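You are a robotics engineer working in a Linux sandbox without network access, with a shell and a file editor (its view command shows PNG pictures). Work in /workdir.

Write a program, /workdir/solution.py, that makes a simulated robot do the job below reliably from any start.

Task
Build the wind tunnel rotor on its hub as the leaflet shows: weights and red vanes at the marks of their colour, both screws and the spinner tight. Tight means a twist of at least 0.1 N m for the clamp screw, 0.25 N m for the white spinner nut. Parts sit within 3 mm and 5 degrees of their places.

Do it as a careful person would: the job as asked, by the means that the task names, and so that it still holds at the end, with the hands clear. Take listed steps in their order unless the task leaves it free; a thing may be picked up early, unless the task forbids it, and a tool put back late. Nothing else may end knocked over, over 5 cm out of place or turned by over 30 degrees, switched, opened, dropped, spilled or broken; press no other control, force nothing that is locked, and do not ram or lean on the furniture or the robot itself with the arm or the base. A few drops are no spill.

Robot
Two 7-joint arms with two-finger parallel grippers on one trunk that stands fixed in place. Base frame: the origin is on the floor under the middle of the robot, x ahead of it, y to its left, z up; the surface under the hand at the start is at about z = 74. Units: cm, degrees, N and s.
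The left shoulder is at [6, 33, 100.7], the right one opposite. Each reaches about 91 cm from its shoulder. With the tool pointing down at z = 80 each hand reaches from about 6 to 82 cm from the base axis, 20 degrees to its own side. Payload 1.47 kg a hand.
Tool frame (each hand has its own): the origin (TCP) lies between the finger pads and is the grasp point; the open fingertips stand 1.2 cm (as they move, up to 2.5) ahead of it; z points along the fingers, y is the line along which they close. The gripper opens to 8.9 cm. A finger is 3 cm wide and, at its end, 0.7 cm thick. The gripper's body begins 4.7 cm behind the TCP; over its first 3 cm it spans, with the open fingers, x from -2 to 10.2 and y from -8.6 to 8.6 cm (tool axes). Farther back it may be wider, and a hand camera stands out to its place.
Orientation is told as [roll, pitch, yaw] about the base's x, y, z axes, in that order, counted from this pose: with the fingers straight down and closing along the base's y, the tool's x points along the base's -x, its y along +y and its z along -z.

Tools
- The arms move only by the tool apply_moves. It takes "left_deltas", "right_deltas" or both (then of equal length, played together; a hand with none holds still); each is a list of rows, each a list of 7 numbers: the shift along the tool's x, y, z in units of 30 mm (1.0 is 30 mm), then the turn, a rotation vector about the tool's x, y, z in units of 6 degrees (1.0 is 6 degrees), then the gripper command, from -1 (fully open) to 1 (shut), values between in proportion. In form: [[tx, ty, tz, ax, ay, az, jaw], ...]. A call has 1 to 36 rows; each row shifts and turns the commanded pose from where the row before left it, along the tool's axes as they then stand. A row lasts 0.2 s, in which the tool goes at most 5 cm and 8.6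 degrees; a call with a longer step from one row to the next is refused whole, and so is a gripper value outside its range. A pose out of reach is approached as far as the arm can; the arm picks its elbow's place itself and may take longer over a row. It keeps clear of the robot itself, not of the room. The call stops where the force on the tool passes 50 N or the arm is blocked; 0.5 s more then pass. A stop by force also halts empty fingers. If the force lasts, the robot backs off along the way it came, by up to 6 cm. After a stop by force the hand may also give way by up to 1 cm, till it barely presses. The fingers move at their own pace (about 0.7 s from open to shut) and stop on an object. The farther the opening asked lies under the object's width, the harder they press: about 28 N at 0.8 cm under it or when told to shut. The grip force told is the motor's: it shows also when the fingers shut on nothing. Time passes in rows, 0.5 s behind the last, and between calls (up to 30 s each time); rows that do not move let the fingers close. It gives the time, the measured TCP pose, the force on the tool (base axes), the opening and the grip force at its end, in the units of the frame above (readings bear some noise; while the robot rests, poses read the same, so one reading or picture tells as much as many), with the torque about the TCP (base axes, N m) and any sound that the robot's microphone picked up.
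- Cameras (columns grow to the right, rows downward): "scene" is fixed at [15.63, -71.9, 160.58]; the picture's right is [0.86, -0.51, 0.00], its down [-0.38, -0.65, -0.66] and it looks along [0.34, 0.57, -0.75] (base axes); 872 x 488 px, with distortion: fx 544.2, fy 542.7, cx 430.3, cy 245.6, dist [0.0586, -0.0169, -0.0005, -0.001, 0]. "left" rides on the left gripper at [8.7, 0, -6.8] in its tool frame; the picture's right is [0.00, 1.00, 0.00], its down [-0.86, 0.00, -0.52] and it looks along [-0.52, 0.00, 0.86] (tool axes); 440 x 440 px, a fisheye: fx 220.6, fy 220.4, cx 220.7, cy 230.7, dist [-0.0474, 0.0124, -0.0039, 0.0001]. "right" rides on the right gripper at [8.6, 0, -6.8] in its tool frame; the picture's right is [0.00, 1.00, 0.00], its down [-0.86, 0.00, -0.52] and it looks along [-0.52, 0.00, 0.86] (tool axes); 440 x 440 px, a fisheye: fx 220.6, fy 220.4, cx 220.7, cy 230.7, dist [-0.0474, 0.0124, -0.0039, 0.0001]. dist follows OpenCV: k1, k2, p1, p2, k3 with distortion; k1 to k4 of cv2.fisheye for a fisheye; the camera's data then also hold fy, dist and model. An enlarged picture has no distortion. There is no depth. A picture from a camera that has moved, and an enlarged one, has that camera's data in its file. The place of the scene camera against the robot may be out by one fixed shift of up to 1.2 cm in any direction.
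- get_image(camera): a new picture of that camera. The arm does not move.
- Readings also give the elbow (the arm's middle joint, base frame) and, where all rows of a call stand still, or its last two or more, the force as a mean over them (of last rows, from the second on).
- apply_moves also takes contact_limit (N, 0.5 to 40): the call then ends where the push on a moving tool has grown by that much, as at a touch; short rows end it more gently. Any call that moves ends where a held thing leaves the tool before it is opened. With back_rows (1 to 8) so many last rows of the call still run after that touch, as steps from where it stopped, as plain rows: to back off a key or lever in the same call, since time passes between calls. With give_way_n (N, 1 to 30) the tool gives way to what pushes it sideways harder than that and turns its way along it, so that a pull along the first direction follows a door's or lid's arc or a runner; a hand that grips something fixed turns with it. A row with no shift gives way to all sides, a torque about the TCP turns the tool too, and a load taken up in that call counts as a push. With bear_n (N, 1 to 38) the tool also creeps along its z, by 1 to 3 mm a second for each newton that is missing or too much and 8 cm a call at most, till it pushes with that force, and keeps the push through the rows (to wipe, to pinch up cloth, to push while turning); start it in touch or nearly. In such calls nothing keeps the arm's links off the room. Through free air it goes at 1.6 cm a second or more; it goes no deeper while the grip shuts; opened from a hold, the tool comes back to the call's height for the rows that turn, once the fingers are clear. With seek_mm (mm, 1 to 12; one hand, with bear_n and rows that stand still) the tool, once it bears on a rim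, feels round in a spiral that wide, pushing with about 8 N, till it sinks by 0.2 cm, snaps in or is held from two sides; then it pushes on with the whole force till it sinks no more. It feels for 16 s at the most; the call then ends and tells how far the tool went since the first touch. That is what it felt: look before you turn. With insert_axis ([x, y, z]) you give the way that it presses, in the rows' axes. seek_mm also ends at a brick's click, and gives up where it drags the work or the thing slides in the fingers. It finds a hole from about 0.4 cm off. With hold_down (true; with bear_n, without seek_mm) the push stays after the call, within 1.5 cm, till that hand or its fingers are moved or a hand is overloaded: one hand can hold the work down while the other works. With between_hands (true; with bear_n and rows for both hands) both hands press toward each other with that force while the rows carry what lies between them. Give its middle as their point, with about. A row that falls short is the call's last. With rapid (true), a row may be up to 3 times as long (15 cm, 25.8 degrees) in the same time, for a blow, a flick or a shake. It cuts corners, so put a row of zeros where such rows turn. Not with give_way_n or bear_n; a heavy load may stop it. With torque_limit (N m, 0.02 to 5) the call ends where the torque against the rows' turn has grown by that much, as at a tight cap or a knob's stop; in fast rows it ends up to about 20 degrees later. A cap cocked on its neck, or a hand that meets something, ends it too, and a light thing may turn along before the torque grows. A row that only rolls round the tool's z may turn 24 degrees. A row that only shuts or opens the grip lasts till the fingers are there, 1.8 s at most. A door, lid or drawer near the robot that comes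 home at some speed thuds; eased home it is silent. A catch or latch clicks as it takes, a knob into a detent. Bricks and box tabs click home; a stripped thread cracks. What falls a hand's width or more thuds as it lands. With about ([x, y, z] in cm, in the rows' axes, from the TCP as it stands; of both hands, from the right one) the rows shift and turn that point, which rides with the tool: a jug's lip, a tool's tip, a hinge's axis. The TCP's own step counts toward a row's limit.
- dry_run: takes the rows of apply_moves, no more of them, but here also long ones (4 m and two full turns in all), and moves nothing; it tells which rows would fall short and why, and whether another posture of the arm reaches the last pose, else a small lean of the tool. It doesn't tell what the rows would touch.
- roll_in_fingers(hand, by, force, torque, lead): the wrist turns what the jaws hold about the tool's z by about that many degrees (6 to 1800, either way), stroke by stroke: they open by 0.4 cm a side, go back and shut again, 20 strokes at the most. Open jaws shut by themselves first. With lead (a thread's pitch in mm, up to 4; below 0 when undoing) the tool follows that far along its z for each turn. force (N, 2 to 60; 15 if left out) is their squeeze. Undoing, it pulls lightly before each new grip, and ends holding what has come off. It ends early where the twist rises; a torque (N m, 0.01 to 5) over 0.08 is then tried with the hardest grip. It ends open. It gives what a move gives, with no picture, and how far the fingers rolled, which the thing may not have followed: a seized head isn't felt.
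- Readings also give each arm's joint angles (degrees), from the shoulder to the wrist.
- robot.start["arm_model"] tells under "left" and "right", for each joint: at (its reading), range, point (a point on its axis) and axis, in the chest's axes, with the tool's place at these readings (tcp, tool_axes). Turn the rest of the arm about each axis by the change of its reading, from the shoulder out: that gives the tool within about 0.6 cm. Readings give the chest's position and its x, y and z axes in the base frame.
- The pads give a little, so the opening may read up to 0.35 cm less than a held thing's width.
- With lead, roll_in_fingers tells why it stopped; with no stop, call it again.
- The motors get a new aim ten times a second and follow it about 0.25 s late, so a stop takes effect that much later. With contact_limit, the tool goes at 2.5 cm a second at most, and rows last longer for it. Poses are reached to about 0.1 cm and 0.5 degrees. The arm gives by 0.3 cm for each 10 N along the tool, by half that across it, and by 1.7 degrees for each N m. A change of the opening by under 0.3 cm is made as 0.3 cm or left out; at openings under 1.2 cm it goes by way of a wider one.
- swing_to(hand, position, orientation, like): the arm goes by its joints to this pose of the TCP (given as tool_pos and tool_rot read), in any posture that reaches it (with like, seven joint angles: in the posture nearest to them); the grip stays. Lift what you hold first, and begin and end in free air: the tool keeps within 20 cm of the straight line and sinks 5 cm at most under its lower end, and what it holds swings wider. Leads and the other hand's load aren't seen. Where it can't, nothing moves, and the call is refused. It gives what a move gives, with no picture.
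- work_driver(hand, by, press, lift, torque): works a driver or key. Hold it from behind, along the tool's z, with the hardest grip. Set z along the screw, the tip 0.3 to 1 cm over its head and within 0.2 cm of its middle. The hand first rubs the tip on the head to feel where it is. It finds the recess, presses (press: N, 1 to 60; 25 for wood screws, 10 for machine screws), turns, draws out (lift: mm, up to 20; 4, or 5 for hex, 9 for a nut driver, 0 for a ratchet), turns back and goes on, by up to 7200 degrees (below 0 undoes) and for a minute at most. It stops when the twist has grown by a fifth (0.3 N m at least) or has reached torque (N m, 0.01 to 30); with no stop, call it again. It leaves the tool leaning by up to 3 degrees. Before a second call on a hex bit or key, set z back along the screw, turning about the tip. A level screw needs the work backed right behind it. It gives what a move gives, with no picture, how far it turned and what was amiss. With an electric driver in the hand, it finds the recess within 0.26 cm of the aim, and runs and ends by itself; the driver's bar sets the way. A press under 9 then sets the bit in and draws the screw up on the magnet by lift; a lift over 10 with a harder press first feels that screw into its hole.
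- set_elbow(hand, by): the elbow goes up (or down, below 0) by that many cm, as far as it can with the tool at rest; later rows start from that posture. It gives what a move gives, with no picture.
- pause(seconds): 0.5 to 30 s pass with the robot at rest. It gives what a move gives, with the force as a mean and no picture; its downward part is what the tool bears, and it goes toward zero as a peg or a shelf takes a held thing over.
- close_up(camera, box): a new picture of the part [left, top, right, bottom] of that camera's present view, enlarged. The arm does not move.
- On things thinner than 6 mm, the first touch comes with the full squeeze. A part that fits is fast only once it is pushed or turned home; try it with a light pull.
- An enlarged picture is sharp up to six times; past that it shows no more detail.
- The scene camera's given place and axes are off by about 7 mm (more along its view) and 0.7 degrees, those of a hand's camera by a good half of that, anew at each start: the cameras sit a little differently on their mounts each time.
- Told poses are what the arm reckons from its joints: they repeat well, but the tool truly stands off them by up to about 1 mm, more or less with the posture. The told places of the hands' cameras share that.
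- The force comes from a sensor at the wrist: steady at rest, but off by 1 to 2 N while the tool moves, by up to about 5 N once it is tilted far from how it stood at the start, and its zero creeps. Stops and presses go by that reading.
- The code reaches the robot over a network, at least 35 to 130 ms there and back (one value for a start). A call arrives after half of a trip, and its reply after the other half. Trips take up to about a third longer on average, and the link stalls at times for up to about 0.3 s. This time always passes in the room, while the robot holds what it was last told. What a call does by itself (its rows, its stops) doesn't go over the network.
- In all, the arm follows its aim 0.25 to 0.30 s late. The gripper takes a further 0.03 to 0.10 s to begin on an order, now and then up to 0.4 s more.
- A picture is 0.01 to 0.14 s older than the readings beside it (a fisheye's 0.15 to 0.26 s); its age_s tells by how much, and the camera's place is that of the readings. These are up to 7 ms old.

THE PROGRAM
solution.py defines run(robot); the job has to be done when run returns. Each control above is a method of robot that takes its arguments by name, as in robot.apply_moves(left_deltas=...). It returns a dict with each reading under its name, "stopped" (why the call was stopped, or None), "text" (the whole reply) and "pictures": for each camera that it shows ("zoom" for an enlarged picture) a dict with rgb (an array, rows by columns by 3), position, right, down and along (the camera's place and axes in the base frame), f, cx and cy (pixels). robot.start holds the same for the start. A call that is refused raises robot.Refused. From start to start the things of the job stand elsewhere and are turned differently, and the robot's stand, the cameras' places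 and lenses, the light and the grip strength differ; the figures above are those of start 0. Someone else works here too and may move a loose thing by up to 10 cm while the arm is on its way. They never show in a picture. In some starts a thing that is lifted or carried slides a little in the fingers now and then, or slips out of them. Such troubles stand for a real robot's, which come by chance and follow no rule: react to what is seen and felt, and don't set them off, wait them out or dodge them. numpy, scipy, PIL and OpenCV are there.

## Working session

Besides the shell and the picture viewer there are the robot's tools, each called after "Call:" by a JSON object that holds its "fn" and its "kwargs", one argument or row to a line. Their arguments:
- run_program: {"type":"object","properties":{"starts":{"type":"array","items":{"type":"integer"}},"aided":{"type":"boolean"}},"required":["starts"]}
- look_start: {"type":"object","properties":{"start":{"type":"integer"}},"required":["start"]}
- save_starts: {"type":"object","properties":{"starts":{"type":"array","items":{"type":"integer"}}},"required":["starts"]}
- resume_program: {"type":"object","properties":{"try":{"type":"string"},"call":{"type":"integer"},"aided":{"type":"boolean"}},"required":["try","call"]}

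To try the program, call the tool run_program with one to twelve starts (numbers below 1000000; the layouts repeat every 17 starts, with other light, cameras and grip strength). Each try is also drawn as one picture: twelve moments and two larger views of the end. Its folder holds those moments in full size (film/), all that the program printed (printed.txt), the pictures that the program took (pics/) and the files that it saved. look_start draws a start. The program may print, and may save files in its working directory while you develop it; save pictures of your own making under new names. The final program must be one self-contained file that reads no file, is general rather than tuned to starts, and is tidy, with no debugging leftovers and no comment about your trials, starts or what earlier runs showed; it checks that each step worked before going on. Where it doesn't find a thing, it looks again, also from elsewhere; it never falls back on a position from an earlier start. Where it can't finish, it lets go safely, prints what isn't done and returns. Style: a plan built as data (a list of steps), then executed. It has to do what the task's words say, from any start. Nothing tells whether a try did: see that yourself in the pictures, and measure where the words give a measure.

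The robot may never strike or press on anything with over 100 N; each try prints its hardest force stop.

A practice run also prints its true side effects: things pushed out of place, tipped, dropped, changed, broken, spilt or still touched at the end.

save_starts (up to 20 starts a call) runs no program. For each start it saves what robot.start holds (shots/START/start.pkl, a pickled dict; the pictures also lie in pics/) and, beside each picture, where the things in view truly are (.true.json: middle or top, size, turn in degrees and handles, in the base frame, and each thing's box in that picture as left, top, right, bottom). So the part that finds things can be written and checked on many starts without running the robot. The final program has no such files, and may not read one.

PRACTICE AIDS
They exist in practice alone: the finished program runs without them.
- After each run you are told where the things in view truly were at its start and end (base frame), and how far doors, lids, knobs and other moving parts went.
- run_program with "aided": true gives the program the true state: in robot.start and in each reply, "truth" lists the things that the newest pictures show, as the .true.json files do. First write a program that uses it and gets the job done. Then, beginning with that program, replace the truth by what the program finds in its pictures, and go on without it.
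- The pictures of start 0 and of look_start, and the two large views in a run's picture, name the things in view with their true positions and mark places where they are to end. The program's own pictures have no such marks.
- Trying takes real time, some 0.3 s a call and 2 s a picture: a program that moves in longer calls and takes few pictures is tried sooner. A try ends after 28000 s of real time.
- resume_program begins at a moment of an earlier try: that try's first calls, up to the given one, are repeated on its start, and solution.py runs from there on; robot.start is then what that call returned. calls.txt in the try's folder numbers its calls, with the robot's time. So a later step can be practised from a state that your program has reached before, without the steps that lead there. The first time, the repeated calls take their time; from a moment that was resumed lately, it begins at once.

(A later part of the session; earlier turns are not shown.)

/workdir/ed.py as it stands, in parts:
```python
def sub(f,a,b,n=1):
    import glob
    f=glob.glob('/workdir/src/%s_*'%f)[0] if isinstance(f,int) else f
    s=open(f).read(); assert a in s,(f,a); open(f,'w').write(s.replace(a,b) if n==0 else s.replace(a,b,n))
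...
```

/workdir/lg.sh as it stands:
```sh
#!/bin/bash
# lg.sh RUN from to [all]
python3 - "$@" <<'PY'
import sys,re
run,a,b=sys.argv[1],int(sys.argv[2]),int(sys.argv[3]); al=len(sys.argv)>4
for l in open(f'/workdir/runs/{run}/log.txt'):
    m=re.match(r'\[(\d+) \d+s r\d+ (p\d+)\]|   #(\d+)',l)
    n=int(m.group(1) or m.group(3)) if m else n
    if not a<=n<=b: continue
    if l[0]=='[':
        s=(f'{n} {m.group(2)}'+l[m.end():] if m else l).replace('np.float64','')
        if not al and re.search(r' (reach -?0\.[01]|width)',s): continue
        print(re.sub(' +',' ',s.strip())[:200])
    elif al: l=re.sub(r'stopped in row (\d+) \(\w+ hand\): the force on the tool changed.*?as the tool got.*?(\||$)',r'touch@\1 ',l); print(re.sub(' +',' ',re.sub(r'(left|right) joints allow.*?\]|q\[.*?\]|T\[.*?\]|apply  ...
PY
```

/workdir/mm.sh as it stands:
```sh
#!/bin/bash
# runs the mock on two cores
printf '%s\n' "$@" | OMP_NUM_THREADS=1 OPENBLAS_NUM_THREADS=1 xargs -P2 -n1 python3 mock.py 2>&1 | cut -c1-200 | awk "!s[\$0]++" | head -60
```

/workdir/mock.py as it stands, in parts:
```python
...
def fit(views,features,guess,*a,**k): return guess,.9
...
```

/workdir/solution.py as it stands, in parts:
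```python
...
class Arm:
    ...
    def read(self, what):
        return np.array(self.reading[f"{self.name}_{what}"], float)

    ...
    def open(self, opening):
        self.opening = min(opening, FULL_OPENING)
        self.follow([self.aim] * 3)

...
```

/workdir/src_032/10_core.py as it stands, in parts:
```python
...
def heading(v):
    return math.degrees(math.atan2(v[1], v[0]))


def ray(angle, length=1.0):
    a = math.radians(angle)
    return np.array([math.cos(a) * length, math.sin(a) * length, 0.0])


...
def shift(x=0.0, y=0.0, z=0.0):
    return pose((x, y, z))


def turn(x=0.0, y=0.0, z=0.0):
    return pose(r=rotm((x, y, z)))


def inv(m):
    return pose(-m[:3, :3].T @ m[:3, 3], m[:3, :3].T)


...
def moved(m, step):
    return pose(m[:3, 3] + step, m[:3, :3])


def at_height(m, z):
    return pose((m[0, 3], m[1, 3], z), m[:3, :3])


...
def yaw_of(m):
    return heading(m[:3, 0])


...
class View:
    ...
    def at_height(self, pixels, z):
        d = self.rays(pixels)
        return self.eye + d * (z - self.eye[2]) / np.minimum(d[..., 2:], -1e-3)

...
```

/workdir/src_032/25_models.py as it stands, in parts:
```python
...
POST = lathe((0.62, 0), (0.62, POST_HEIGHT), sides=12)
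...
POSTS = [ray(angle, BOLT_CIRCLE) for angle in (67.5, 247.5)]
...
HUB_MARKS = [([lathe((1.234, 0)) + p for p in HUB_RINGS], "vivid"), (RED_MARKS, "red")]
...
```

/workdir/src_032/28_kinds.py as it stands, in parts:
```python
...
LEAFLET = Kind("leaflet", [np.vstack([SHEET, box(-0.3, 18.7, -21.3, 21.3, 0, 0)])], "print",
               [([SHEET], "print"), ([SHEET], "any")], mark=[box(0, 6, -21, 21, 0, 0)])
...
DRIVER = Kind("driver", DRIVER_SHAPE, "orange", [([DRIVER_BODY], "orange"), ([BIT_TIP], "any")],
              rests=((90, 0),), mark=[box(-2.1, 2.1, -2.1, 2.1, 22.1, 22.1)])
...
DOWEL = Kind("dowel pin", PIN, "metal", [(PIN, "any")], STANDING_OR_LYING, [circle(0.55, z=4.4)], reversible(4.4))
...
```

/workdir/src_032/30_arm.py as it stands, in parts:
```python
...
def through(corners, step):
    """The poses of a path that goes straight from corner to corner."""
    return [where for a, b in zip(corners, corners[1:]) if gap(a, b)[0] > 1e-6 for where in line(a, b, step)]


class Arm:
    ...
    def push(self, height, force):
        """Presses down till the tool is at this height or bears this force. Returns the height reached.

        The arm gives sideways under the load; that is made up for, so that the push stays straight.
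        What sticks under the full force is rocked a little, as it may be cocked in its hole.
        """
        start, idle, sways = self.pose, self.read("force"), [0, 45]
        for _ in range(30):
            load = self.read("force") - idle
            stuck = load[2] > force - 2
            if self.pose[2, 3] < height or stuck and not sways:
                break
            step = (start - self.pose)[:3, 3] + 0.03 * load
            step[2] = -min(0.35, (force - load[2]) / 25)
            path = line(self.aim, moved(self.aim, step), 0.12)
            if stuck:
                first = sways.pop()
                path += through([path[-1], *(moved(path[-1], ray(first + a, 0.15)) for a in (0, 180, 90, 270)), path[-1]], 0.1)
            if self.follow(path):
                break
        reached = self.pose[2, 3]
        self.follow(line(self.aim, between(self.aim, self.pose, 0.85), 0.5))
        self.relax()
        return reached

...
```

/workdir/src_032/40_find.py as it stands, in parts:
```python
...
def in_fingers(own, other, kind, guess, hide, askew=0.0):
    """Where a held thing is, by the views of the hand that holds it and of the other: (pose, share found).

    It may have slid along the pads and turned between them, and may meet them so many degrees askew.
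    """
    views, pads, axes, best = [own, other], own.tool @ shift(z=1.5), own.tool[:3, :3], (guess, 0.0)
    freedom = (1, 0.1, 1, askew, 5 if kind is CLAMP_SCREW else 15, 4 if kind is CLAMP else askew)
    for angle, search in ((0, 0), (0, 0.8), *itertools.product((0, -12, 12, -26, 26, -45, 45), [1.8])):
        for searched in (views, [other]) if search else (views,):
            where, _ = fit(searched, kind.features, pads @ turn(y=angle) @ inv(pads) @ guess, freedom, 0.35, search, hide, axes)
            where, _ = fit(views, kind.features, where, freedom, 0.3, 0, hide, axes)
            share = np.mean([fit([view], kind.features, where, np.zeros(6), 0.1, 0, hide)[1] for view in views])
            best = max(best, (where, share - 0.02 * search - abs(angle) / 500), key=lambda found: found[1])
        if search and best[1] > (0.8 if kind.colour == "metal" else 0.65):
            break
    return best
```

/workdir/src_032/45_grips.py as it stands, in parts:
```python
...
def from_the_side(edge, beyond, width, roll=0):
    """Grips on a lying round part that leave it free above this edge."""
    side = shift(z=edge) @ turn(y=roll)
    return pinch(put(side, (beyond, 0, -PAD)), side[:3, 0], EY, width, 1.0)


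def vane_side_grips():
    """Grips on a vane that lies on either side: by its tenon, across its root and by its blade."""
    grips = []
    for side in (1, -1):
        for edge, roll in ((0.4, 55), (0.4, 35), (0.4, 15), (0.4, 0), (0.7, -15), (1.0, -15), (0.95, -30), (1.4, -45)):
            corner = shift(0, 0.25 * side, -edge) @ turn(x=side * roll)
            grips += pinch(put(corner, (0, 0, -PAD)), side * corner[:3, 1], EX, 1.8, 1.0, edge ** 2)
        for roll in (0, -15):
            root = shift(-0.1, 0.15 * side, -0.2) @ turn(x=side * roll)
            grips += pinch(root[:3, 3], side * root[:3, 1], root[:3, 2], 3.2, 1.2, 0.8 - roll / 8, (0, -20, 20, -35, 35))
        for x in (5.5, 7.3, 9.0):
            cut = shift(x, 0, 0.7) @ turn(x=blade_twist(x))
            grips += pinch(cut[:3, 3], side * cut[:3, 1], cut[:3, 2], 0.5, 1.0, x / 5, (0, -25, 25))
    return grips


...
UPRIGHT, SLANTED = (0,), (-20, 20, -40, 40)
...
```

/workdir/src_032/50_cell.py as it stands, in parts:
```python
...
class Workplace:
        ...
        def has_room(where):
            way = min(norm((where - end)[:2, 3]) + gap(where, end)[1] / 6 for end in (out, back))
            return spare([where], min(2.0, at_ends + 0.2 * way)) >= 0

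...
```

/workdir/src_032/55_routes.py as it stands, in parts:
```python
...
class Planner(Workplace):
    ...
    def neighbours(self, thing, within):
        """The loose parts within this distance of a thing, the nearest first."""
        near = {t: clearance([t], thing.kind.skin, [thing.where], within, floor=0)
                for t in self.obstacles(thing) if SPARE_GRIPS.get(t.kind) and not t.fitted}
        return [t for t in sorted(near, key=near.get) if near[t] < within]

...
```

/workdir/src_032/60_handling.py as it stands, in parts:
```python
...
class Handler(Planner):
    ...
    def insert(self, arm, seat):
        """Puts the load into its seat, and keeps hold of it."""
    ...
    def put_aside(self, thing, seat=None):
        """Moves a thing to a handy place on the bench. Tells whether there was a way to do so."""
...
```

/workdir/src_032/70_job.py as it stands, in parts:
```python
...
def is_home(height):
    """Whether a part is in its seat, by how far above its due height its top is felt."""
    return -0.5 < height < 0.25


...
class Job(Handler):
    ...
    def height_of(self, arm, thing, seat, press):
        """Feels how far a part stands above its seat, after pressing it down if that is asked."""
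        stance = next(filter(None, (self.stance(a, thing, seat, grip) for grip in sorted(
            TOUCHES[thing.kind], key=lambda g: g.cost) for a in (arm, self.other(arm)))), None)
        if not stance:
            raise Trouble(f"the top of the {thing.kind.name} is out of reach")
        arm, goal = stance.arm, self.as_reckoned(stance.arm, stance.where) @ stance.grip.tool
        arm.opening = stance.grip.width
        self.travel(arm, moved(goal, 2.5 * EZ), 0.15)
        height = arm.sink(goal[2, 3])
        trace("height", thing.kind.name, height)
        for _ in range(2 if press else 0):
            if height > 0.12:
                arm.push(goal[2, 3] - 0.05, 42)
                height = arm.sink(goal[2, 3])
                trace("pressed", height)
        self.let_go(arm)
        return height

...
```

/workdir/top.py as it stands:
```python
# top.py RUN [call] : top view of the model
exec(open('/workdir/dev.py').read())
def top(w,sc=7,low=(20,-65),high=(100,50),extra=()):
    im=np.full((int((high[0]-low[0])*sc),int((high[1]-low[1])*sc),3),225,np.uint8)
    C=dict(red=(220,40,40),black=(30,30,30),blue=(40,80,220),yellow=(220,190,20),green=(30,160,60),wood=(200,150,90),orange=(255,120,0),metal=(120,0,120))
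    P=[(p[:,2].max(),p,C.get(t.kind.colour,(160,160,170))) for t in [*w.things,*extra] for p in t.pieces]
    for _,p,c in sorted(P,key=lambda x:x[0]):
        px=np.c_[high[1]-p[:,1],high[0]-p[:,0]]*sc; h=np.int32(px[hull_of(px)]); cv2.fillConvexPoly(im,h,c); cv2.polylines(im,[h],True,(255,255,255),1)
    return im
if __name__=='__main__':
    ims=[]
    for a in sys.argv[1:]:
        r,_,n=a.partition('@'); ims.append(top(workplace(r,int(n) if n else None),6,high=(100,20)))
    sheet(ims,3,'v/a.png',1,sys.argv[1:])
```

```bash
cd /workdir && python3 - <<'E'
from ed import *
sub(70,"return -0.5 < height < 0.25","return -0.5 < height < 0.2")
sub(70,'''            if height > 0.12:
                arm.push(goal[2, 3] - 0.05, 42)''','''            if height > (0.04 if thing.kind is DOWEL else 0.12):
                arm.push(goal[2, 3] - 0.12, 42)''')
sub(45,'''        for roll in (0, -15):
            root = shift(-0.1, 0.15 * side, -0.2) @ turn(x=side * roll)
''','''        for depth, roll in ((0.15, 0), (0.3, -15)):
            root = shift(-0.1, depth * side, -1.8) @ turn(x=side * roll) @ shift(z=1.6)
''')
E
./mm.sh 13 5 6 8 12 14 13:1 13:2; sed -n 1,66p src/28_kinds.py; grep -h "pressed\|height dowel" runs/032_start52/log.txt
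```

```text
5 ok 44s calls 376 rows 4384 swings 13 aside 1 forearm 2.0 high [ 6. 13.]
13 ok 47s calls 385 rows 4383 swings 14 aside 1 forearm 1.4 high [ 6. 12.]
6 ok 49s calls 384 rows 4476 swings 18 aside 0 forearm 0.4 high [ 7. 13.] 
    black vane 6: no clear way -0.11 x1 
    black vane 6: the right forearm has no room on the way to the black vane x1
8 ok 52s calls 408 rows 4678 swings 14 aside 2 forearm 2.9 high [ 6. 14.]
12 ok 49s calls 391 rows 4451 swings 12 aside 2 forearm 3.0 high [ 6. 11.]
14 ok 56s calls 411 rows 4790 swings 18 aside 2 forearm 5.0 high [ 6. 13.]
13:1 ok 52s calls 383 rows 4387 swings 14 aside 1 forearm 4.3 high [ 6. 13.]
13:2 ok 46s calls 372 rows 4186 swings 14 aside 1 forearm 5.0 high [ 6. 12.]


# ------------------------------------------------------ the sorts of things

BOTH_WAYS = [np.eye(4), turn(z=180)]
ROUND = [turn(z=angle) for angle in range(0, 360, 15)]
STANDING_OR_LYING = ((0, 0), (0, 90))
VANE_RESTS = ((-75.5, -3.1), (0, 14), (90, -8), (125, 0), (170, 2))


def reversible(length):
    return ROUND + [shift(z=length) @ turn(x=180) @ spin for spin in ROUND]


def circle(radius, x=0.0, y=0.0, z=0.0):
    return lathe((radius, z)) + (x, y, 0)


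FOREARM = Kind("forearm", FOREARM_SHAPE)
HUB = Kind("hub", [HUB_BODY, put(turn(z=-22.5), box(-7.5, 7.5, -7.5, 7.5, -HUB_HEIGHT, -5.0)),
                   lathe((5.5, -5.4), (5.5, -2.4), sides=12), *SHAFT, *(POST + place for place in POSTS)], "steel", HUB_MARKS)
ROTOR = Kind("rotor", [lathe((SWEEP, -0.6), (SWEEP, 2.0))])
SHEET = np.vstack([box(0, 0, -21.1, 21.1, 0, 0), box(14.3, 14.3, -21.1, 21.1, 26.3, 26.3)])
LEAFLET = Kind("leaflet", [np.vstack([SHEET, box(-0.3, 18.7, -21.3, 21.3, 0, 0)])], "print",
               [([SHEET], "print"), ([SHEET], "any")], mark=[box(0, 6, -21, 21, 0, 0)])
TRAY_HOLES = {"weight": [(x, -2.1, 0.8) for x in (-6.3, -2.1, 2.1, 6.3)],
              "pin": [(x, 2.1, 0.7) for x in (-6.3, -2.1)], "screw": [(x, 2.1, 0.38) for x in (2.1, 6.3)]}
TRAY_KIND = Kind("tray", TRAY, "wood", [(TRAY, "wood"), (
    [circle(r, x, y, TRAY_HEIGHT) for holes in TRAY_HOLES.values() for x, y, r in holes], "any")])
RACK_KIND = Kind("rack", RACK, "not bench", [(RACK, "wood"), ([box(-1.7, 1.7, -16.8, 16.8, 2.6, 2.6)], "any")])
STAND_KIND = Kind("stand", STAND, "wood", [(STAND, "wood"), (placed(IN_STAND, [DRIVER_BODY]), "orange")])
DRIVER = Kind("driver", DRIVER_SHAPE, "orange", [([DRIVER_BODY], "orange"), ([BIT_TIP], "any")],
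              rests=((90, 0),), mark=[box(-2.1, 2.1, -2.1, 2.1, 22.1, 22.1)])
BLUE_WEIGHT = Kind("blue weight", WEIGHT, "blue", rests=STANDING_OR_LYING, alike=reversible(2.8))
BRASS_WEIGHT = Kind("brass weight", WEIGHT, "yellow", None, STANDING_OR_LYING, [circle(0.7, z=2.7)], reversible(2.8))
DOWEL = Kind("dowel pin", PIN, "metal", [(PIN, "any")], STANDING_OR_LYING, [circle(0.55, z=4.4)], reversible(4.4))
RED_VANE = Kind("red vane", VANE, "red", rests=VANE_RESTS)
BLACK_VANE = Kind("black vane", VANE, "black", rests=VANE_RESTS)
VANES = (RED_VANE, BLACK_VANE)
DISC_HOLES = [circle(r, s * x, s * y, 0.2) for s in (1, -1) for r, x, y in ((0.38, 3.6, 0), (0.7, 0, 3.6))]
CLAMP = Kind("clamp disc", DISC, "white", [(DISC, "steel"), (DISC_HOLES, "any")], alike=BOTH_WAYS)
CLAMP_SCREW = Kind("screw", SCREW, "metal", [(SCREW, "any")], rests=((0, 75),), alike=ROUND)
YELLOW = Kind("yellow ring", YELLOW_RING, "yellow", alike=ROUND)
GREEN = Kind("green ring", GREEN_RING, "green", alike=ROUND)
NUT = Kind("spinner", SPINNER, "white", [(SPINNER, "any")], rests=((0, 106), (0, 0)), alike=ROUND)

# The places in the tray and the rack where each sort of part is kept.
SLOTS = {kind: (TRAY_KIND, [shift(x, y, z) for x, y, _ in TRAY_HOLES[holes]])
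         for kind, holes, z in ((BLUE_WEIGHT, "weight", 0.6), (BRASS_WEIGHT, "weight", 0.6), (DOWEL, "pin", 0.6),
                                (CLAMP_SCREW, "screw", 1.12))}
SLOTS[RED_VANE] = SLOTS[BLACK_VANE] = (RACK_KIND, RACK_SLOTS)
SLOTS[DRIVER] = (STAND_KIND, [IN_STAND @ turn(z=spin) for spin in (0, -28, 28)])
PLAY_IN_SLOT = {DRIVER: (0.4, 0.4, 0, 0, 0, 8), CLAMP_SCREW: (0.1, 0.1, 0.15, 0, 0, 0)}
# The heights of the tops that a part may fall onto, and the spots on them that could be taken for a part.
LEDGES = {TRAY_KIND: TRAY_HEIGHT, RACK_KIND: RACK_HEIGHT, HUB: 0, CLAMP: DISC_THICKNESS}
SOCKET = box(-1.1, 1.1, -0.7, 0.7, 0, 0)
SPOTS = {TRAY_KIND: [circle(r, x, y) for holes in TRAY_HOLES.values() for x, y, r in holes],
         RACK_KIND: [SOCKET + slot[1, 3] * EY for slot in RACK_SLOTS],
         HUB: [*HUB_MARKS[0][0], *RED_MARKS, *(circle(0.8) + place for place in PIN_HOLES),
               *(put(socket, SOCKET) for socket in SOCKETS)],
         CLAMP: [hole * (1, 1, 0) for hole in DISC_HOLES]}
# The turns that a thing's colour alone, seen from above, does not tell apart.
SPINS = {LEAFLET: (0, 180), TRAY_KIND: (0, 180), RACK_KIND: (0, 180), CLAMP_SCREW: range(0, 360, 60),
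         CLAMP: range(0, 180, 12)}
STOCK = ((LEAFLET, 1), (CLAMP, 1), (RACK_KIND, 1), (TRAY_KIND, 1), (YELLOW, 1), (GREEN, 1), (RED_VANE, 2),
         (BLACK_VANE, 6), (NUT, 1), (BLUE_WEIGHT, 2), (BRASS_WEIGHT, 2), (DOWEL, 2), (CLAMP_SCREW, 2))
[268 554s r662 p64] height dowel pin 0.07
[292 606s r726 p67] height dowel pin -0.10
```

```bash
cd /workdir && ./lg.sh 032_start47 990 1075 | cut -c1-150; echo; ./lg.sh 032_start54 286 345| cut -c1-150; ./lg.sh 032_start54 650 830 | cut -c1-150; python3 - <<'E'
import glob,cv2,numpy as np
ims=[]
for d in sorted(glob.glob('/workdir/runs/032_*')):
    im=cv2.imread(d+'/film.png'); c=im[600:1000,760:1160]; ims.append(cv2.resize(c,(320,320)))
cv2.imwrite('/workdir/v/a.png',np.vstack([np.hstack(ims[i:i+4]) for i in (0,4,8)]))
E
```

```text
990 p237 insert driver -0.10 [-0.5 -0.5 -1.9] [-0.1 -0.05]
992 p237 STEP fit yellow ring 1
992 p237 route yellow ring [51.73 31.84 74.9 ] [('left', 5.35, 1.9)]
996 p238 sight yellow ring [ 0.01 -0.08] 0.07 0.76
998 p239 sight yellow ring [-0.02 0.01] 0.30 0.67
1001 p239 TROUBLE fit yellow ring 1 the yellow ring slipped out of the left hand
1001 p239 STEP fit yellow ring 1
1010 p242 examined yellow ring [53.5 16.56 75.07] [-0.54 3.59 -0.17] 0.00 0.78
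1019 p245 examined yellow ring [52.96 20.15 74.9 ] [0.03 0. 0. ] 0.00 0.86
1019 p245 route yellow ring [52.99 20.15 74.9 ] [('right', 5.35, (1.9))]
1023 p246 sight yellow ring [ 0.06 -0.02] 0.88 0.70
1025 p247 sight yellow ring [-0.06 0.05] 1.75 0.63
1029 p248 load [ 0.05 0. -0.06] 0.00 0.96
1031 p248 insert yellow ring -0.01 [-0.2 -0.2 0.7] [-0.02 -0.04]
1035 p248 height yellow ring -0.11
1036 p248 STEP fit green ring 1
1036 p248 route green ring [68.6 35.83 74.65] [('left', 5.35, 2.7)]
1039 p249 sight green ring [-0.05 -0.01] 0.39 1.00
1041 p250 sight green ring [0. 0.] 0.00 0.00
1043 p251 sight green ring [0. 0.] 0.00 0.00
1043 p251 TROUBLE fit green ring 1 the green ring is not where it was
1043 p251 STEP fit green ring 1
1052 p254 examined green ring [68.54 35.82 74.65]
1070 p260 examined green ring [59.87 31.16 74.65] [-0. 0.04 0. ] 0.00 0.95
1070 p260 route green ring [59.87 31.2 74.65] [('left', 5.35, 5.7)]
1072 p261 sight green ring [ 0. -0.01] 0.40 0.99
1074 p262 sight green ring [-0.02 -0.01] 0.16 0.99

286 p64 STEP fit dowel pin 2
286 p64 route dowel pin [36.18 19.74 76.8 ] [('right', 1.2, 1.6)]
288 p65 sight dowel pin [-0.39 -0.07] 0.17 0.44
290 p66 sight dowel pin [-0.18 -0.03] 0.02 0.24
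292 p67 sight dowel pin [-0. -0.01] 0.15 0.41
294 p68 sight dowel pin [-0.17 -0.06] 0.09 0.19
296 p68 STEP fit dowel pin 2
306 p71 examined dowel pin [35.79 19.66 76.8 ] [ 5.53 5.75 -2.2 ] 90.00 0.34
315 p74 examined dowel pin [41.32 25.41 74.6 ] [-0.48 -0.76 1.6 ] 0.00 0.98
315 p74 route dowel pin [40.84 24.65 76.2 ] [('left', 1.2, (1.8))]
317 p75 sight dowel pin [-0.03 0.07] 0.07 0.86
319 p76 sight dowel pin [ 0.03 -0.11] 0.19 0.97
324 p77 load [-0.09 0.02 -0.1 ] 0.00 0.96
327 p77 insert dowel pin 1.39 [ 0.9 -0.2 0.8] [ 0.02 -0.04]
338 p77 pushed 0.04
342 p77 height dowel pin -0.02
343 p77 STEP fit red vane 1
650 p142 insert clamp disc 1.16 [ 1. 0.9 -2.1] [0.04 0.03]
653 p142 insert clamp disc -0.17 [ 0.5 0.7 -0.4] [0.12 0.1 ]
657 p142 height clamp disc 0.00
658 p142 STEP fit screw 1
667 p145 examined screw [44.04 3.02 74.43] [ 0.04 0.08 -0.15] 76.51 0.82
667 p145 route screw [44.08 3.1 74.28] [('left', 1.3, 8.8)]
670 p146 sight screw [-0.02 -0.01] 0.07 0.84
672 p147 sight screw [0.05 0.02] 1.10 0.88
675 p147 TROUBLE fit screw 1 the screw slipped out of the left hand
675 p147 STEP fit screw 1
684 p150 examined screw [43.98 3.01 74.58]
702 p156 examined screw [41.34 11.16 74.46] [-0.12 -0.12 0. ] 75.00 0.91
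702 p156 route screw [41.22 11.04 74.46] [('left', 0.58, 1.3), ('right', 1.08, 4.3)]
704 p157 sight screw [ 0.04 -0.05] 0.13 0.89
706 p158 sight screw [-0.04 0.03] 1.71 1.00
712 p160 handover [ 0.05 -0.05 -0.03] [ 2.19 -2.93 0.04] 0.96
720 p161 load [-0.03 0.02 -0.03] 0.00 0.87
722 p161 insert screw 0.73 [-0.8 0.4 -1.1] [ 0.02 -0.05]
724 p161 insert screw 0.01 [-4.9 -1.6 0.5] [-0.01 -0.01]
727 p162 sight screw [0. 0.07] 0.09 0.86
727 p162 STEP fit screw 2
727 p162 route screw [37.54 11.34 75.88] [('right', 1.08, 2.7)]
729 p163 sight screw [-0.06 -0. ] 0.09 0.91
731 p164 sight screw [-0.04 0.12] 0.23 0.98
735 p165 load [-0.04 0.06 -0. ] 0.00 0.94
740 p165 insert screw 0.70 [-1.6 0.7 -1.4] [-0.01 -0.05]
742 p165 insert screw 0.74 [-1.3 0.6 -1.1] [0.15 0.1 ]
744 p165 insert screw 0.73 [-1.6 0.7 -0.9] [0.07 0.14]
746 p165 insert screw 0.60 [-1.2 0.6 -1.2] [-0.08 0.08]
748 p165 insert screw 0.07 [-1. 0.7 -1.2] [-0.09 0. ]
751 p166 sight screw [-0.06 -0.03] 0.12 1.00
751 p166 STEP tighten screw 1
760 p169 examined driver [ 67.07 -55.66 85.55] [-0.13 -0.05 0. ] 0.00 0.78
760 p169 route driver [ 66.94 -55.7 85.55] [('right', 4.2, (0.5))]
762 p170 sight driver [0.01 0.15] 1.09 0.72
764 p171 sight driver [-0.03 -0.08] 1.83 0.64
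769 p172 load [-0.11 0.05 -0.05] 0.00 0.62
771 p172 bit 0.16
773 p173 aim [-0.17 0.09] [-0.04 -0.04] 0.94
775 p173 driven -0.00
776 p173 STEP tighten screw 2
778 p174 load [ 0.07 -0.21 0.3 ] 0.00 0.79
783 p176 load2 [ 0.18 -0.22 0.32] 0.50 0.73 1
785 p176 bit 0.16
787 p177 aim [-0.03 0.13] [-0.03 -0.04] 0.84
789 p177 driven -0.04
790 p177 STEP put the driver back
791 p177 route driver [ 51.34 -19.37 97.49] [('right', 4.2, (0.3))]
793 p178 load [ 0.07 -0.04 0.08] 0.00 0.62
795 p178 insert driver 5.24 [-1.3 1.2 -3.3] [-0.05 0.04]
797 p178 insert driver -0.14 [-1.8 0.7 -2.8] [ 0.1 -0. ]
799 p178 STEP fit yellow ring 1
799 p178 route yellow ring [47.73 35.23 74.9 ] [('left', 5.35, 2.0)]
803 p179 sight yellow ring [-0.14 -0.02] 0.26 0.56
804 p179 reach 1.15 [-0.01 0.03 -1.15]
804 p179 TROUBLE fit yellow ring 1 the fingers met something on their way to the yellow ring
805 p179 STEP fit yellow ring 1
814 p182 examined yellow ring [47.58 35.21 74.9 ] [-4.48 -2.75 0. ] 0.00 0.91
823 p185 examined yellow ring [43.1 32.46 74.9 ] [-0.02 -0.02 0. ] 0.00 0.73
823 p185 route yellow ring [43.08 32.44 74.9 ] [('left', 5.35, 5.0)]
825 p186 sight yellow ring [0. 0.01] 1.84 0.70
827 p187 sight yellow ring [ 0.02 -0. ] 2.80 0.56
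```

View /workdir/v/a.png

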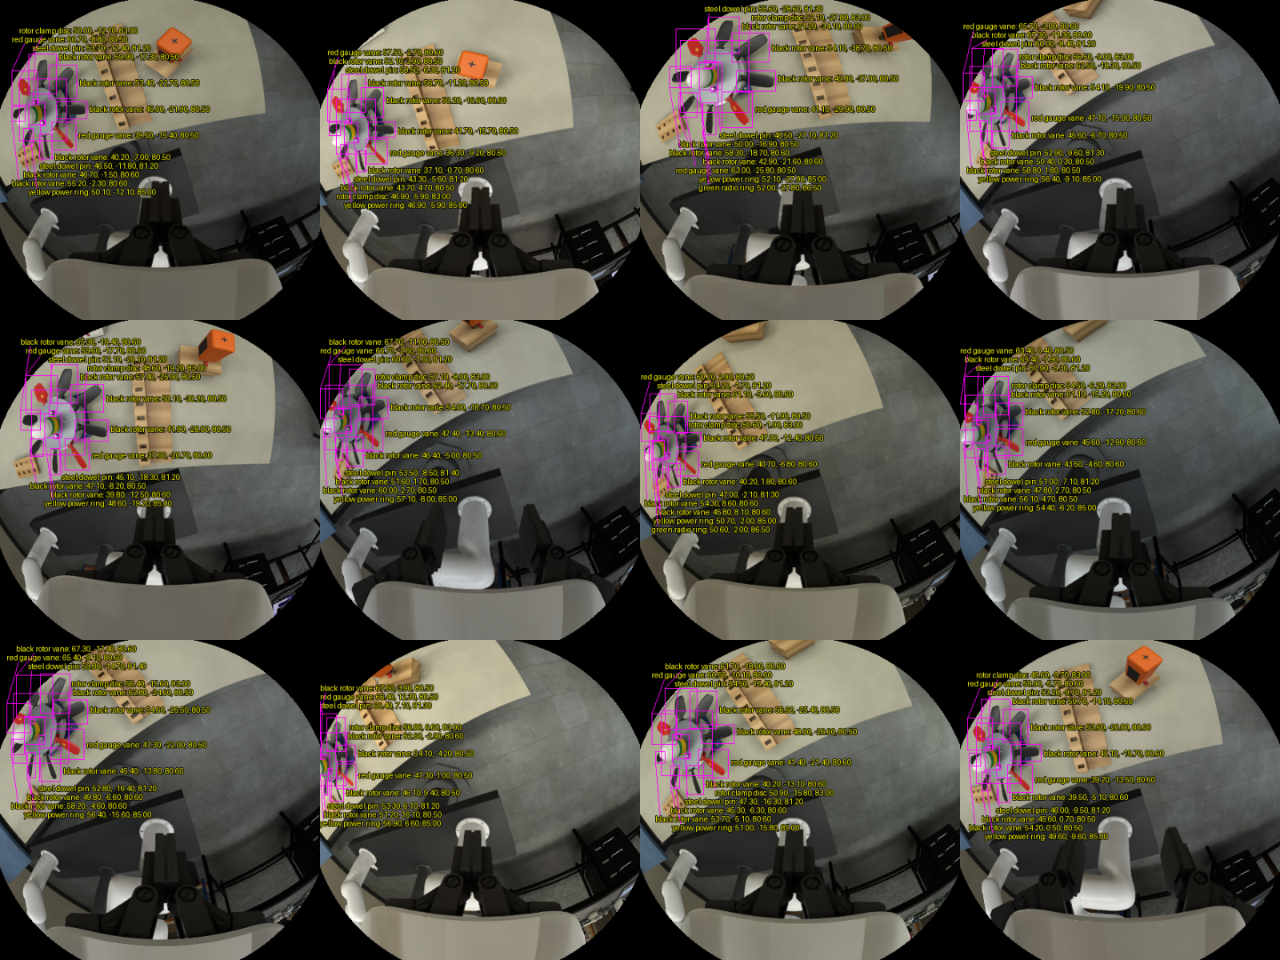

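```bash
cd /workdir && cat > final.py <<'E'
"""src/*.py without the development calls -> solution.py"""
import ast,glob,re,sys,collections
s=''.join(open(f).read() for f in sorted(glob.glob('/workdir/src/*.py')))
out=[l for l in s.split('\n') if not re.match(r'\s*(trace|note)\(',l)]
s='\n'.join(out); assert not re.search(r'\b(trace|note)\(',s)
tree=ast.parse(s)
for f in ast.walk(tree):
    if isinstance(f,ast.FunctionDef):
        st={n.id for n in ast.walk(f) if isinstance(n,ast.Name) and isinstance(n.ctx,ast.Store)}|{a.arg for a in f.args.args}
        ld={n.id for n in ast.walk(f) if isinstance(n,ast.Name) and isinstance(n.ctx,ast.Load)}
        un=st-ld-{'_','self'}
        if un: print('unused in',f.name,un)
words=collections.Counter(re.findall(r'\w+',s))
names=[n.name for n in ast.walk(tree) if isinstance(n,(ast.FunctionDef,ast.ClassDef))]+[t.id for n in tree.body if isinstance(n,ast.Assign) for x in n.targets for t in ast.walk(x) if isinstance(t,ast.Name)]
names+=[a.asname or a.name for n in tree.body if isinstance(n,(ast.Import,ast.ImportFrom)) for a in n.names]
names+=[n.attr for n in ast.walk(tree) if isinstance(n,ast.Attribute) and isinstance(n.ctx,ast.Store)]
print('once only',[n for n in names if words[n]<2])
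print('long',[(i+1,len(l)) for i,l in enumerate(out) if len(l)>120])
open(sys.argv[1] if len(sys.argv)>1 else '/workdir/solution.py','w').write(s); print(len(out),'lines')
E
python3 final.py /tmp/final.py; nproc; cat mm.sh; sed -n 1,200p mock.py | cut -c1-260
```

```text
unused in put_back {'seat', 'kind'}
unused in is_back {'seat', 'kind'}
once only ['yaw_of', 'run', 'least_squares']
long [(752, 126), (963, 127), (1239, 121), (1327, 128), (1387, 121), (1417, 124), (1541, 121), (1692, 121), (2243, 122)]
2441 lines
2
#!/bin/bash
# runs the mock on two cores
printf '%s\n' "$@" | OMP_NUM_THREADS=1 OPENBLAS_NUM_THREADS=1 xargs -P2 -n1 python3 mock.py 2>&1 | cut -c1-200 | awk "!s[\$0]++" | head -60
# kinematic mock of the whole job: mock.py N[:seed] ...
exec(open('t11.py').read().split("if __name")[0]); exec(open('top.py').read().split("if __name")[0].split('\n',2)[2])
LOG=[]
import warnings; warnings.simplefilter('ignore')
def trace(*a):
    if a[0] in('STEP','TROUBLE','no clear way','route','HIT'): LOG.append(a)
class Mock:
    class Refused(Exception): pass
    def __init__(s,w): s.w=w; s.R=dict(w.arms[0].reading); s.cmd={a.name:a.pose for a in w.arms}; s.rows=0; s.calls=0; s.high=[]; s.worst=9; s.parks=0
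    def set(s,a,p,q):
        s.cmd[a.name]=p; R=s.R=dict(s.R,stopped=None,text='twist torque asked for'); n=a.name
        R[n+'_tool_pos']=p[:3,3]; R[n+'_tool_rot']=Rotation.from_matrix(p[:3,:3]@DOWN).as_euler('xyz',degrees=True); R[n+'_joint angles']=q; return R
    def apply_moves(s,left_deltas=None,right_deltas=None,**o):
        a=s.w.arms[left_deltas is None]; rows=left_deltas or right_deltas; p=s.cmd[a.name]; path=[]; s.calls+=1; s.rows+=len(rows)
        for r in rows:
            assert norm(r[:3])*3<5 and norm(r[3:6])*6<8.6,r
            p=p@pose(np.array(r[:3])*3,rotm(np.array(r[3:6])*6)); path.append(p)
        Q=list(a.chain.track(a.joints,path)); q=Q[-1]; things=s.w.obstacles()+s.w.other(a).bulk
        c=clearance(things,FOREARM.skin,map(a.chain.forearm,Q),5); s.worst=min(s.worst,c)
        if c<0: trace('HIT','forearm',c)
        if any((x<a.chain.limits[:,0]-13).any() or (x>a.chain.limits[:,1]+13).any() for x in Q): trace('HIT','limit',np.max(Q,0).round(),np.min(Q,0).round())
        if gap(a.chain.forward(q)[0],p)[0]>1: trace('HIT','short',p[:3,3])
        if not o and len(rows)>5:
            c=clearance(things,a.skin,path[1:-2])
            if c<0: trace('HIT','hand',round(c,2),path[0][:3,3].round(),p[:3,3].round())
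        if a.load and a.load.kind.radius<2.4: s.high+=[put(x@inv(a.grip.tool),a.load.kind.corners)[:,2].min()-74 for x in path]
        R=s.set(a,p,q); R[a.name+'_gripper_width']=max((1-r[6])/2*FULL_OPENING,a.grip.width if a.load else 0); return R
    def swing_to(s,hand,position,orientation,like): a=s.w.arms[hand=='right']; s.parks+=1; return s.set(a,a.home,np.array(like))
    def work_driver(s,hand,**k): a=s.w.arms[hand=='right']; return s.set(a,moved(a.pose,(a.hub[2,3]+BIT_HOME-a.load.where[2,3])*EZ),a.joints)
    def roll_in_fingers(s,hand,**k): a=s.w.arms[hand=='right']; R=s.set(a,a.pose,a.joints); R[hand+'_gripper_width']=6.2; return R
def close_up(arm,points,border=0):
    v=type('V',(),{})(); v.tool=arm.pose; v.eye=put(arm.pose,arm.camera[:3,3]); return v
Arm.close_up=close_up
def fit(views,features,guess,*a,**k): return guess,.9
def sink(arm,h,gently=0): arm.feel(at_height(arm.aim,h),step=.3); return 0.
Arm.sink=sink
_feel=Arm.feel
Arm.feel=lambda a,g,force=4.,*r,**k:.8 if force==6 else _feel(a,g,force,*r,**k)
def close_on(s,arm,thing,grip): arm.load,arm.grip=thing,grip; arm.open(0)
Handler.close_on=close_on
def set_down(s,arm,where):
    goal=where@arm.grip.tool; s.travel(arm,moved(goal,4*EZ)); arm.feel(goal); s.let_go(arm); LOG.append(('aside',))
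Handler.set_down=set_down
def examine(s,kind,place,*a):
    if len(s.look_round(place,15+1.7*kind.radius,kind.radius+2.5))<2: trace('HIT','no views',kind.name,place)
def make_sure(s,t,*a): s.things.remove(t); examine(s,t.kind,t.middle); s.things.append(Thing(t.kind,t.where,1,True)); return s.things[-1]
Workplace.make_sure=make_sure
Workplace.take_stock=lambda s:None
def aim_driver(s,arm,screw,head): s.travel(arm,moved(head,2.5*EZ)@arm.grip.tool); s.check_load(arm); arm.move(moved(head,.7*EZ)@arm.grip.tool)
Job.aim_driver=aim_driver
_cl=Handler.check_load; RNG=np.random.default_rng(0)
Handler.check_load=lambda s,arm,t=False:_cl(s,arm,RNG.random()<.2)
def shuffle(w,rng,amount):
    """moves the big things a little and scatters the loose parts"""
    held={id(t):[p for p in w.things if SLOTS.get(p.kind,(0,))[0] is t.kind and any(gap(t.where@s,p.where)[0]<.6 for s in SLOTS[p.kind][1])] for t in w.things}
    inside=sum(held.values(),[])
    for t in w.things*2:
        for _ in range(0 if t in inside else 30):
            c=pose(t.middle); big=not SPARE_GRIPS.get(t.kind)
            m=pose(ray(rng.uniform(0,360),rng.uniform(0,amount*(.4 if big else 1))))@c@turn(z=rng.uniform(-1,1)*(8 if big and t.kind is not HUB else 180))@inv(c)
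            G=[t]+held[id(t)]; O=[o for o in w.things if o not in G]; p=put(m,t.middle)
            if (big or 29<p[0] and min(norm((p-a.chain.shoulder)[:2]) for a in w.arms)<80) and all(clearance(O,g.kind.skin,[m@g.where],floor=0)>.4 and clearance([Thing(g.kind,m@g.where)],np.vstack([carried(x.where,x.kind.skin) for x in O if x.kind.radius<4]),[
                for g in G: g.where=m@g.where
                break
def job(n,seed=0):
    w=cell(n); rng=np.random.default_rng(seed*17+n)
    for k,c in STOCK:
        for _ in range(c-len(w.loose(k))): w.things.append(Thing(k,pose(w.free_places(None,(45,20),5,1)[0]-74*EZ)@k.rests[0]))
    if 0<seed<100: shuffle(w,rng,7)
    if seed>=100:
        for k in (NUT,DRIVER)[:seed//100]:
            t=w.loose(k)[0]; p=t.middle if k is NUT else w.free_places(t,t.middle[:2],12.5,1)[0]; r=turn(z=rng.uniform(0,360))@k.rests[0]; t.where=moved(r,(p-put(r,k.middle))*(1,1,0))
    for a in w.arms: w.hub=a.hub=w.things[0].where
    for t in w.things: t.sure=tilt_of(t.where)<1 and t.kind not in(CLAMP,DRIVER)
    r=Mock(w)
    for a in w.arms: a.robot=r
    return w,r
def play(a):
    n,_,seed=a.partition(':'); w,r=job(int(n),int(seed or 0)); LOG.clear(); T=time.time()
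    w.unfold(); plan=make_plan(w.hub,[0,1]); 
    with contextlib.redirect_stdout(None): execute(r,w,plan)
    step=''; out=[]
    for l in LOG:
        if l[0]=='STEP': step=l[1][4:]
        elif l[0] not in('route','aside'): out.append(f"{step}: "+' '.join(('%.2f'%x if isinstance(x,float) else str(x)) for x in l[2 if l[0]=='TROUBLE' else 0:]))
    left=[s.name for s in plan if not s.check(w,s.kind,s.seat)]
    print(a,'FAIL '+left[0] if left else 'ok','%ds'%(time.time()-T),'calls',r.calls,'rows',r.rows,'swings',r.parks,'aside',LOG.count(('aside',)),'forearm %.1f'%r.worst,'high',np.percentile(r.high,[50,90]).round(),*['\n    %s x%d'%x for x in list(Counter(out).i
    if left: cv2.imwrite('v/m_%s.png'%a.replace(':','_'),top(w,4,(20,-85),(105,55))[:,:,::-1])
    return w
if __name__=='__main__':
    for a in sys.argv[1:]: play(a)
```

```bash
cd /workdir && for n in 752 963 1239 1327 1387 1417 1541 1692 2243; do sed -n "${n},$((n+1))p" /tmp/final.py; echo; done; grep -n "yaw_of\|least_squares" src/*.py exp/common.py dev.py t11.py mock.py | cut -c1-120; mkdir -p /tmp/sweep && cp -r src /tmp/sweep/ && grep -n "src" dev.py t11.py | cut -c1-200
```

```text
                   lathe((5.5, -5.4), (5.5, -2.4), sides=12), *SHAFT, *(POST + place for place in POSTS)], "steel", HUB_MARKS)
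ROTOR = Kind("rotor", [lathe((SWEEP, -0.6), (SWEEP, 2.0))])

                path += through([path[-1], *(moved(path[-1], ray(first + a, 0.15)) for a in (0, 180, 90, 270)), path[-1]], 0.1)
            if self.follow(path):

    freedom, search = ((1, 1, 2, 15, 15, 15), 2.0) if propped else ((1, 1, 0, 0, 0, 10), 2.5 if kind is LEAFLET else 0.6)
    thing = weigh(views, kind, guess, freedom, search, known)

            where, _ = fit(searched, kind.features, pads @ turn(y=angle) @ inv(pads) @ guess, freedom, 0.35, search, hide, axes)
            where, _ = fit(views, kind.features, where, freedom, 0.3, 0, hide, axes)

            grips += pinch(root[:3, 3], side * root[:3, 1], root[:3, 2], 3.2, 1.2, 0.8 - roll / 8, (0, -20, 20, -35, 35))
        for x in (5.5, 7.3, 9.0):

          from_above(0.3, 5.35, 1.4, pitches=SLANTED) + from_the_side(2.2, 0.8, 5.35) + from_the_side(2.2, 0.8, 5.35, -16)),
    DRIVER: (from_above(16.4, 4.2, 1.8, SQUARE, UPRIGHT), driver_side_grips()),

            levels = [next((z for z in np.arange(LOWEST_WAY, where[2, 3]) if has_room(at_height(where, z))), where[2, 3])
                      for where in across]

        near, far = (self.scan([x + offset], np.arange(40, -66, -26.0)[::way], 56, 42) for x, way in ((56, -1), (80, 1)))
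        wide = {arm: near[arm] + far[arm] for arm in self.arms}

            if kind is DRIVER or not (self.put_aside(thing, seat) or any(map(self.put_aside, self.neighbours(thing, 8)))):
                thing.shut_in, thing.sure = True, False

src/10_core.py:11:from scipy.optimize import least_squares
src/10_core.py:94:def yaw_of(m):
src/50_cell.py:195:        trace("calibrated", arm.name, where[:3, 3], round(yaw_of(where), 1), round(share, 2), arm.fix
dev.py:2:for _f in sorted(glob.glob('/workdir/src/*.py')): exec(compile(open(_f).read(),_f,'exec'))
dev.py:53:    src=open('/workdir/exp/common.py').read(); exec(src[src.index('def restore'):src.index('STATES={}')],globals()); restore(w,s); return w
```

```bash
cd /workdir && python3 - <<'E'
from ed import *
sub(10,"from scipy.optimize import least_squares\n","")
sub(10,'''def yaw_of(m):
    return heading(m[:3, 0])


''','')
sub(50,"round(yaw_of(where), 1)","round(heading(where[:3, 0]), 1)")
s=open('dev.py').read().split('\n'); s.insert(2,"yaw_of=lambda m:heading(m[:3,0])\nfrom scipy.optimize import least_squares"); open('dev.py','w').write('\n'.join(s))
sub(28,'''*(POST + place for place in POSTS)], "steel", HUB_MARKS)''','''*(POST + place for place in POSTS)],
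           "steel", HUB_MARKS)''')
sub(30,'''                first = sways.pop()
                path += through([path[-1], *(moved(path[-1], ray(first + a, 0.15)) for a in (0, 180, 90, 270)), path[-1]], 0.1)
''','''                first, end = sways.pop(), path[-1]
                path += through([end, *(moved(end, ray(first + a, 0.15)) for a in (0, 180, 90, 270)), end], 0.1)
''')
sub(40,'''    freedom, search = ((1, 1, 2, 15, 15, 15), 2.0) if propped else ((1, 1, 0, 0, 0, 10), 2.5 if kind is LEAFLET else 0.6)
''','''    freedom = (1, 1, 2, 15, 15, 15) if propped else (1, 1, 0, 0, 0, 10)
    search = 2.0 if propped else 2.5 if kind is LEAFLET else 0.6
''')
sub(40,'''        for searched in (views, [other]) if search else (views,):
            where, _ = fit(searched, kind.features, pads @ turn(y=angle) @ inv(pads) @ guess, freedom, 0.35, search, hide, axes)
''','''        turned = pads @ turn(y=angle) @ inv(pads) @ guess
        for searched in (views, [other]) if search else (views,):
            where, _ = fit(searched, kind.features, turned, freedom, 0.35, search, hide, axes)
''')
sub(45,'''3.2, 1.2, 0.8 - roll / 8, (0, -20, 20, -35, 35))''','''3.2, 1.2, 0.8 - roll / 8,
                           (0, -20, 20, -35, 35))''')
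sub(45,'''pitches=SLANTED) + from_the_side(2.2, 0.8, 5.35) +''','''pitches=SLANTED)
          + from_the_side(2.2, 0.8, 5.35) +''')
sub(50,'''if has_room(at_height(where, z))), where[2, 3])
                      for where in across]''','''if has_room(at_height(where, z))),
                           where[2, 3]) for where in across]''')
sub(50,'''[::way], 56, 42) for x, way in ((56, -1), (80, 1)))''','''[::way], 56, 42)
                     for x, way in ((56, -1), (80, 1)))''')
sub(70,'''            if kind is DRIVER or not (self.put_aside(thing, seat) or any(map(self.put_aside, self.neighbours(thing, 8)))):
''','''            if kind is DRIVER or not (self.put_aside(thing, seat)
                                      or any(map(self.put_aside, self.neighbours(thing, 8)))):
''')
E
python3 final.py /tmp/final.py; cat src/27_world.py | head -140
(printf '%s\n' $(for s in 11 12 13 14; do for n in $(seq 0 16); do echo $n:$s; done; done) | OMP_NUM_THREADS=1 OPENBLAS_NUM_THREADS=1 xargs -P2 -n1 python3 mock.py > o1.txt 2>&1 &) ; sleep 1
```

```text
unused in put_back {'kind', 'seat'}
unused in is_back {'kind', 'seat'}
once only ['run']
long []
2443 lines


# ------------------------------------------------------- things, clearance

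def planes_of(piece):
    return np.unique(np.round(ConvexHull(piece).equations, 3), axis=0)


def middle_of(pieces):
    corners = np.vstack(pieces)
    return (corners.min(0) + corners.max(0)) / 2


def skin(pieces, spacing, extra=0.0):
    """Points all over these pieces; the fourth column is the extra room that each asks for."""
    points = []
    for piece in pieces:
        for a, b, c in piece[ConvexHull(piece).simplices]:
            n = math.ceil(max(norm(b - a), norm(c - a), norm(c - b)) / spacing)
            u, v = np.array([(i, j) for i in range(n + 1) for j in range(n + 1 - i)]).T / n
            points.append(a + np.outer(u, b - a) + np.outer(v, c - a))
    points = np.vstack([*pieces, *points])
    points = points[np.unique(np.round(points / (0.7 * spacing)), axis=0, return_index=True)[1]]
    return np.c_[points, np.full(len(points), extra)]


def carried(where, points):
    return np.c_[put(where, points[:, :3]), points[:, 3]]


class Kind:
    """A sort of thing.

    colour: what it is spotted by. features: the (shape, colour) pairs that its pose is fitted
    by. rests: the (roll, pitch) angles at which it can lie. mark: the part of it that shows
    its colour as it stands, if not the whole. alike: the turns that leave it looking the same.
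    """

    def __init__(self, name, shape, colour=None, features=None, rests=((0, 0),), mark=None, alike=None):
        self.name, self.shape, self.colour = name, shape, colour
        self.features = features or [(shape, colour)]
        self.mark = mark or shape
        self.alike = alike or [np.eye(4)]
        self.round = len(self.alike) > 2
        self.corners = np.vstack(shape)
        self.middle = middle_of(shape)
        self.radius = float(np.linalg.norm(self.corners - self.middle, axis=1).max())
        self.solids = [(planes_of(p), p.min(0), p.max(0)) for p in shape]
        self.rests = [self.settled(turn(y=pitch) @ turn(x=roll)) for roll, pitch in rests]

    def settled(self, where, floor=BENCH):
        """This pose, raised or lowered till the thing stands on the floor given."""
        return moved(where, (floor - put(where, self.corners)[:, 2].min()) * EZ)

    def marked(self, where):
        return placed(where, self.mark if tilt_of(where) < 10 else self.shape)

    def skin(self):
        return skin(self.shape, 0.4 + self.radius / 20)


class Thing:
    """A thing at its place. It is sure once its pose is known well enough to plan a grip by."""

    def __init__(self, kind, where, quality=1.0, sure=False):
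        self.kind, self.where, self.quality, self.sure = kind, where, quality, sure
        self.fitted = self.tight = self.shut_in = False

    @property
    def middle(self):
        return put(self.where, self.kind.middle)

    @property
    def corners(self):
        return put(self.where, self.kind.corners)

    @property
    def pieces(self):
        return placed(self.where, self.kind.shape)

    def distance(self, points, most):
        """The least distance from these points to the thing, told up to most."""
        span = most + points[:, 3].max()
        near = points[np.linalg.norm(points[:, :3] - self.middle, axis=1) < self.kind.radius + span]
        local = put(inv(self.where), near[:, :3])
        for planes, low, high in self.kind.solids if len(near) else ():
            k = ((local > low - span) & (local < high + span)).all(1)
            if k.any():
                most = min(most, ((local[k] @ planes[:, :3].T + planes[:, 3]).max(1) - near[k, 3]).min())
        return float(most)

    def hides(self, points, eye):
        """Which of these points lie in the thing, or behind it as seen from the eye."""
        hidden = np.zeros(len(points), bool)
        sight = points - eye
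        aside = np.linalg.norm(np.cross(sight, self.middle - eye), axis=1) / np.linalg.norm(sight, axis=1)
        if aside.min() < self.kind.radius:
            local = put(inv(self.where), np.vstack([eye, points]))
            for planes, _, _ in self.kind.solids:
                out = local @ planes[:, :3].T + planes[:, 3] + 0.04
                crossing = out[1:] / np.where(np.abs(out[1:] - out[0]) < 1e-9, 1e-9, out[1:] - out[0])
                enter = np.where(out[1:] > 0, np.where(out[0] > 0, 2, crossing), 0).max(1)
                leave = np.where((out[0] > 0) & (out[1:] <= 0), crossing, 1).min(1)
                hidden |= (enter < leave) & (out[0] > 0).any()
        return hidden


def clearance(things, points, poses, most=1.0, enough=-9.0, floor=BENCH):
    """The least distance from the things and the floor to points carried through the poses.

    The search ends as soon as it falls under enough.
    """
    middles = [thing.middle for thing in things]
    for where in poses:
        world = carried(where, points)
        low, high = (world[:, :3] - world[:, 3:]).min(0), (world[:, :3] + world[:, 3:]).max(0)
        most = min(most, low[2] - floor)
        for thing, middle in zip(things, middles):
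            if most >= enough and norm(middle - np.clip(middle, low, high)) < thing.kind.radius + most:
                most = thing.distance(world, most)
        if most < enough:
            break
    return most


@functools.lru_cache(maxsize=None)
def hand(opening):
    """The gripper at this opening."""
    p = finger_pieces(opening)
    kind = Kind("hand", p + HAND_BODY)
    kind.skin = np.vstack([skin(p[0:2] + p[3:5], 0.45), skin([p[2], p[5]], 0.9, 0.25), skin(HAND_BODY, 1.3, 0.45)])
    return kind
```

```bash
cd /workdir && python3 final.py && python3 -c "import solution" && cp solution.py final_033.py && cp -r src src_033 && head -c 600 runs/032_start44/calls.txt && grep -m2 "roll_in\|work_dr" runs/032_start44/calls.txt | cut -c1-300
```

```text
unused in put_back {'seat', 'kind'}
unused in is_back {'seat', 'kind'}
once only ['run']
long []
2443 lines
1 0.8 s apply_moves
2 3.1 s apply_moves
3 7.1 s swing_to
4 8.1 s apply_moves
5 11.0 s apply_moves
6 14.9 s swing_to
7 17.5 s apply_moves
8 18.3 s apply_moves
9 18.4 s close_up
10 21.6 s apply_moves
11 22.4 s apply_moves
12 22.5 s close_up
13 25.0 s apply_moves
14 25.9 s apply_moves
15 26.0 s close_up
16 29.7 s apply_moves
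17 33.4 s apply_moves
18 34.2 s apply_moves
19 34.4 s close_up
20 37.5 s apply_moves
21 38.4 s apply_moves
22 38.5 s close_up
23 41.8 s apply_moves
24 42.6 s apply_moves
25 42.7 s close_up
26 45.6 s apply_moves
27 46.6 s apply_moves
28 46.6 s close_up
29 51.3 s apply_moves
30625 1420.2 s work_driver
641 1480.4 s work_driver
```

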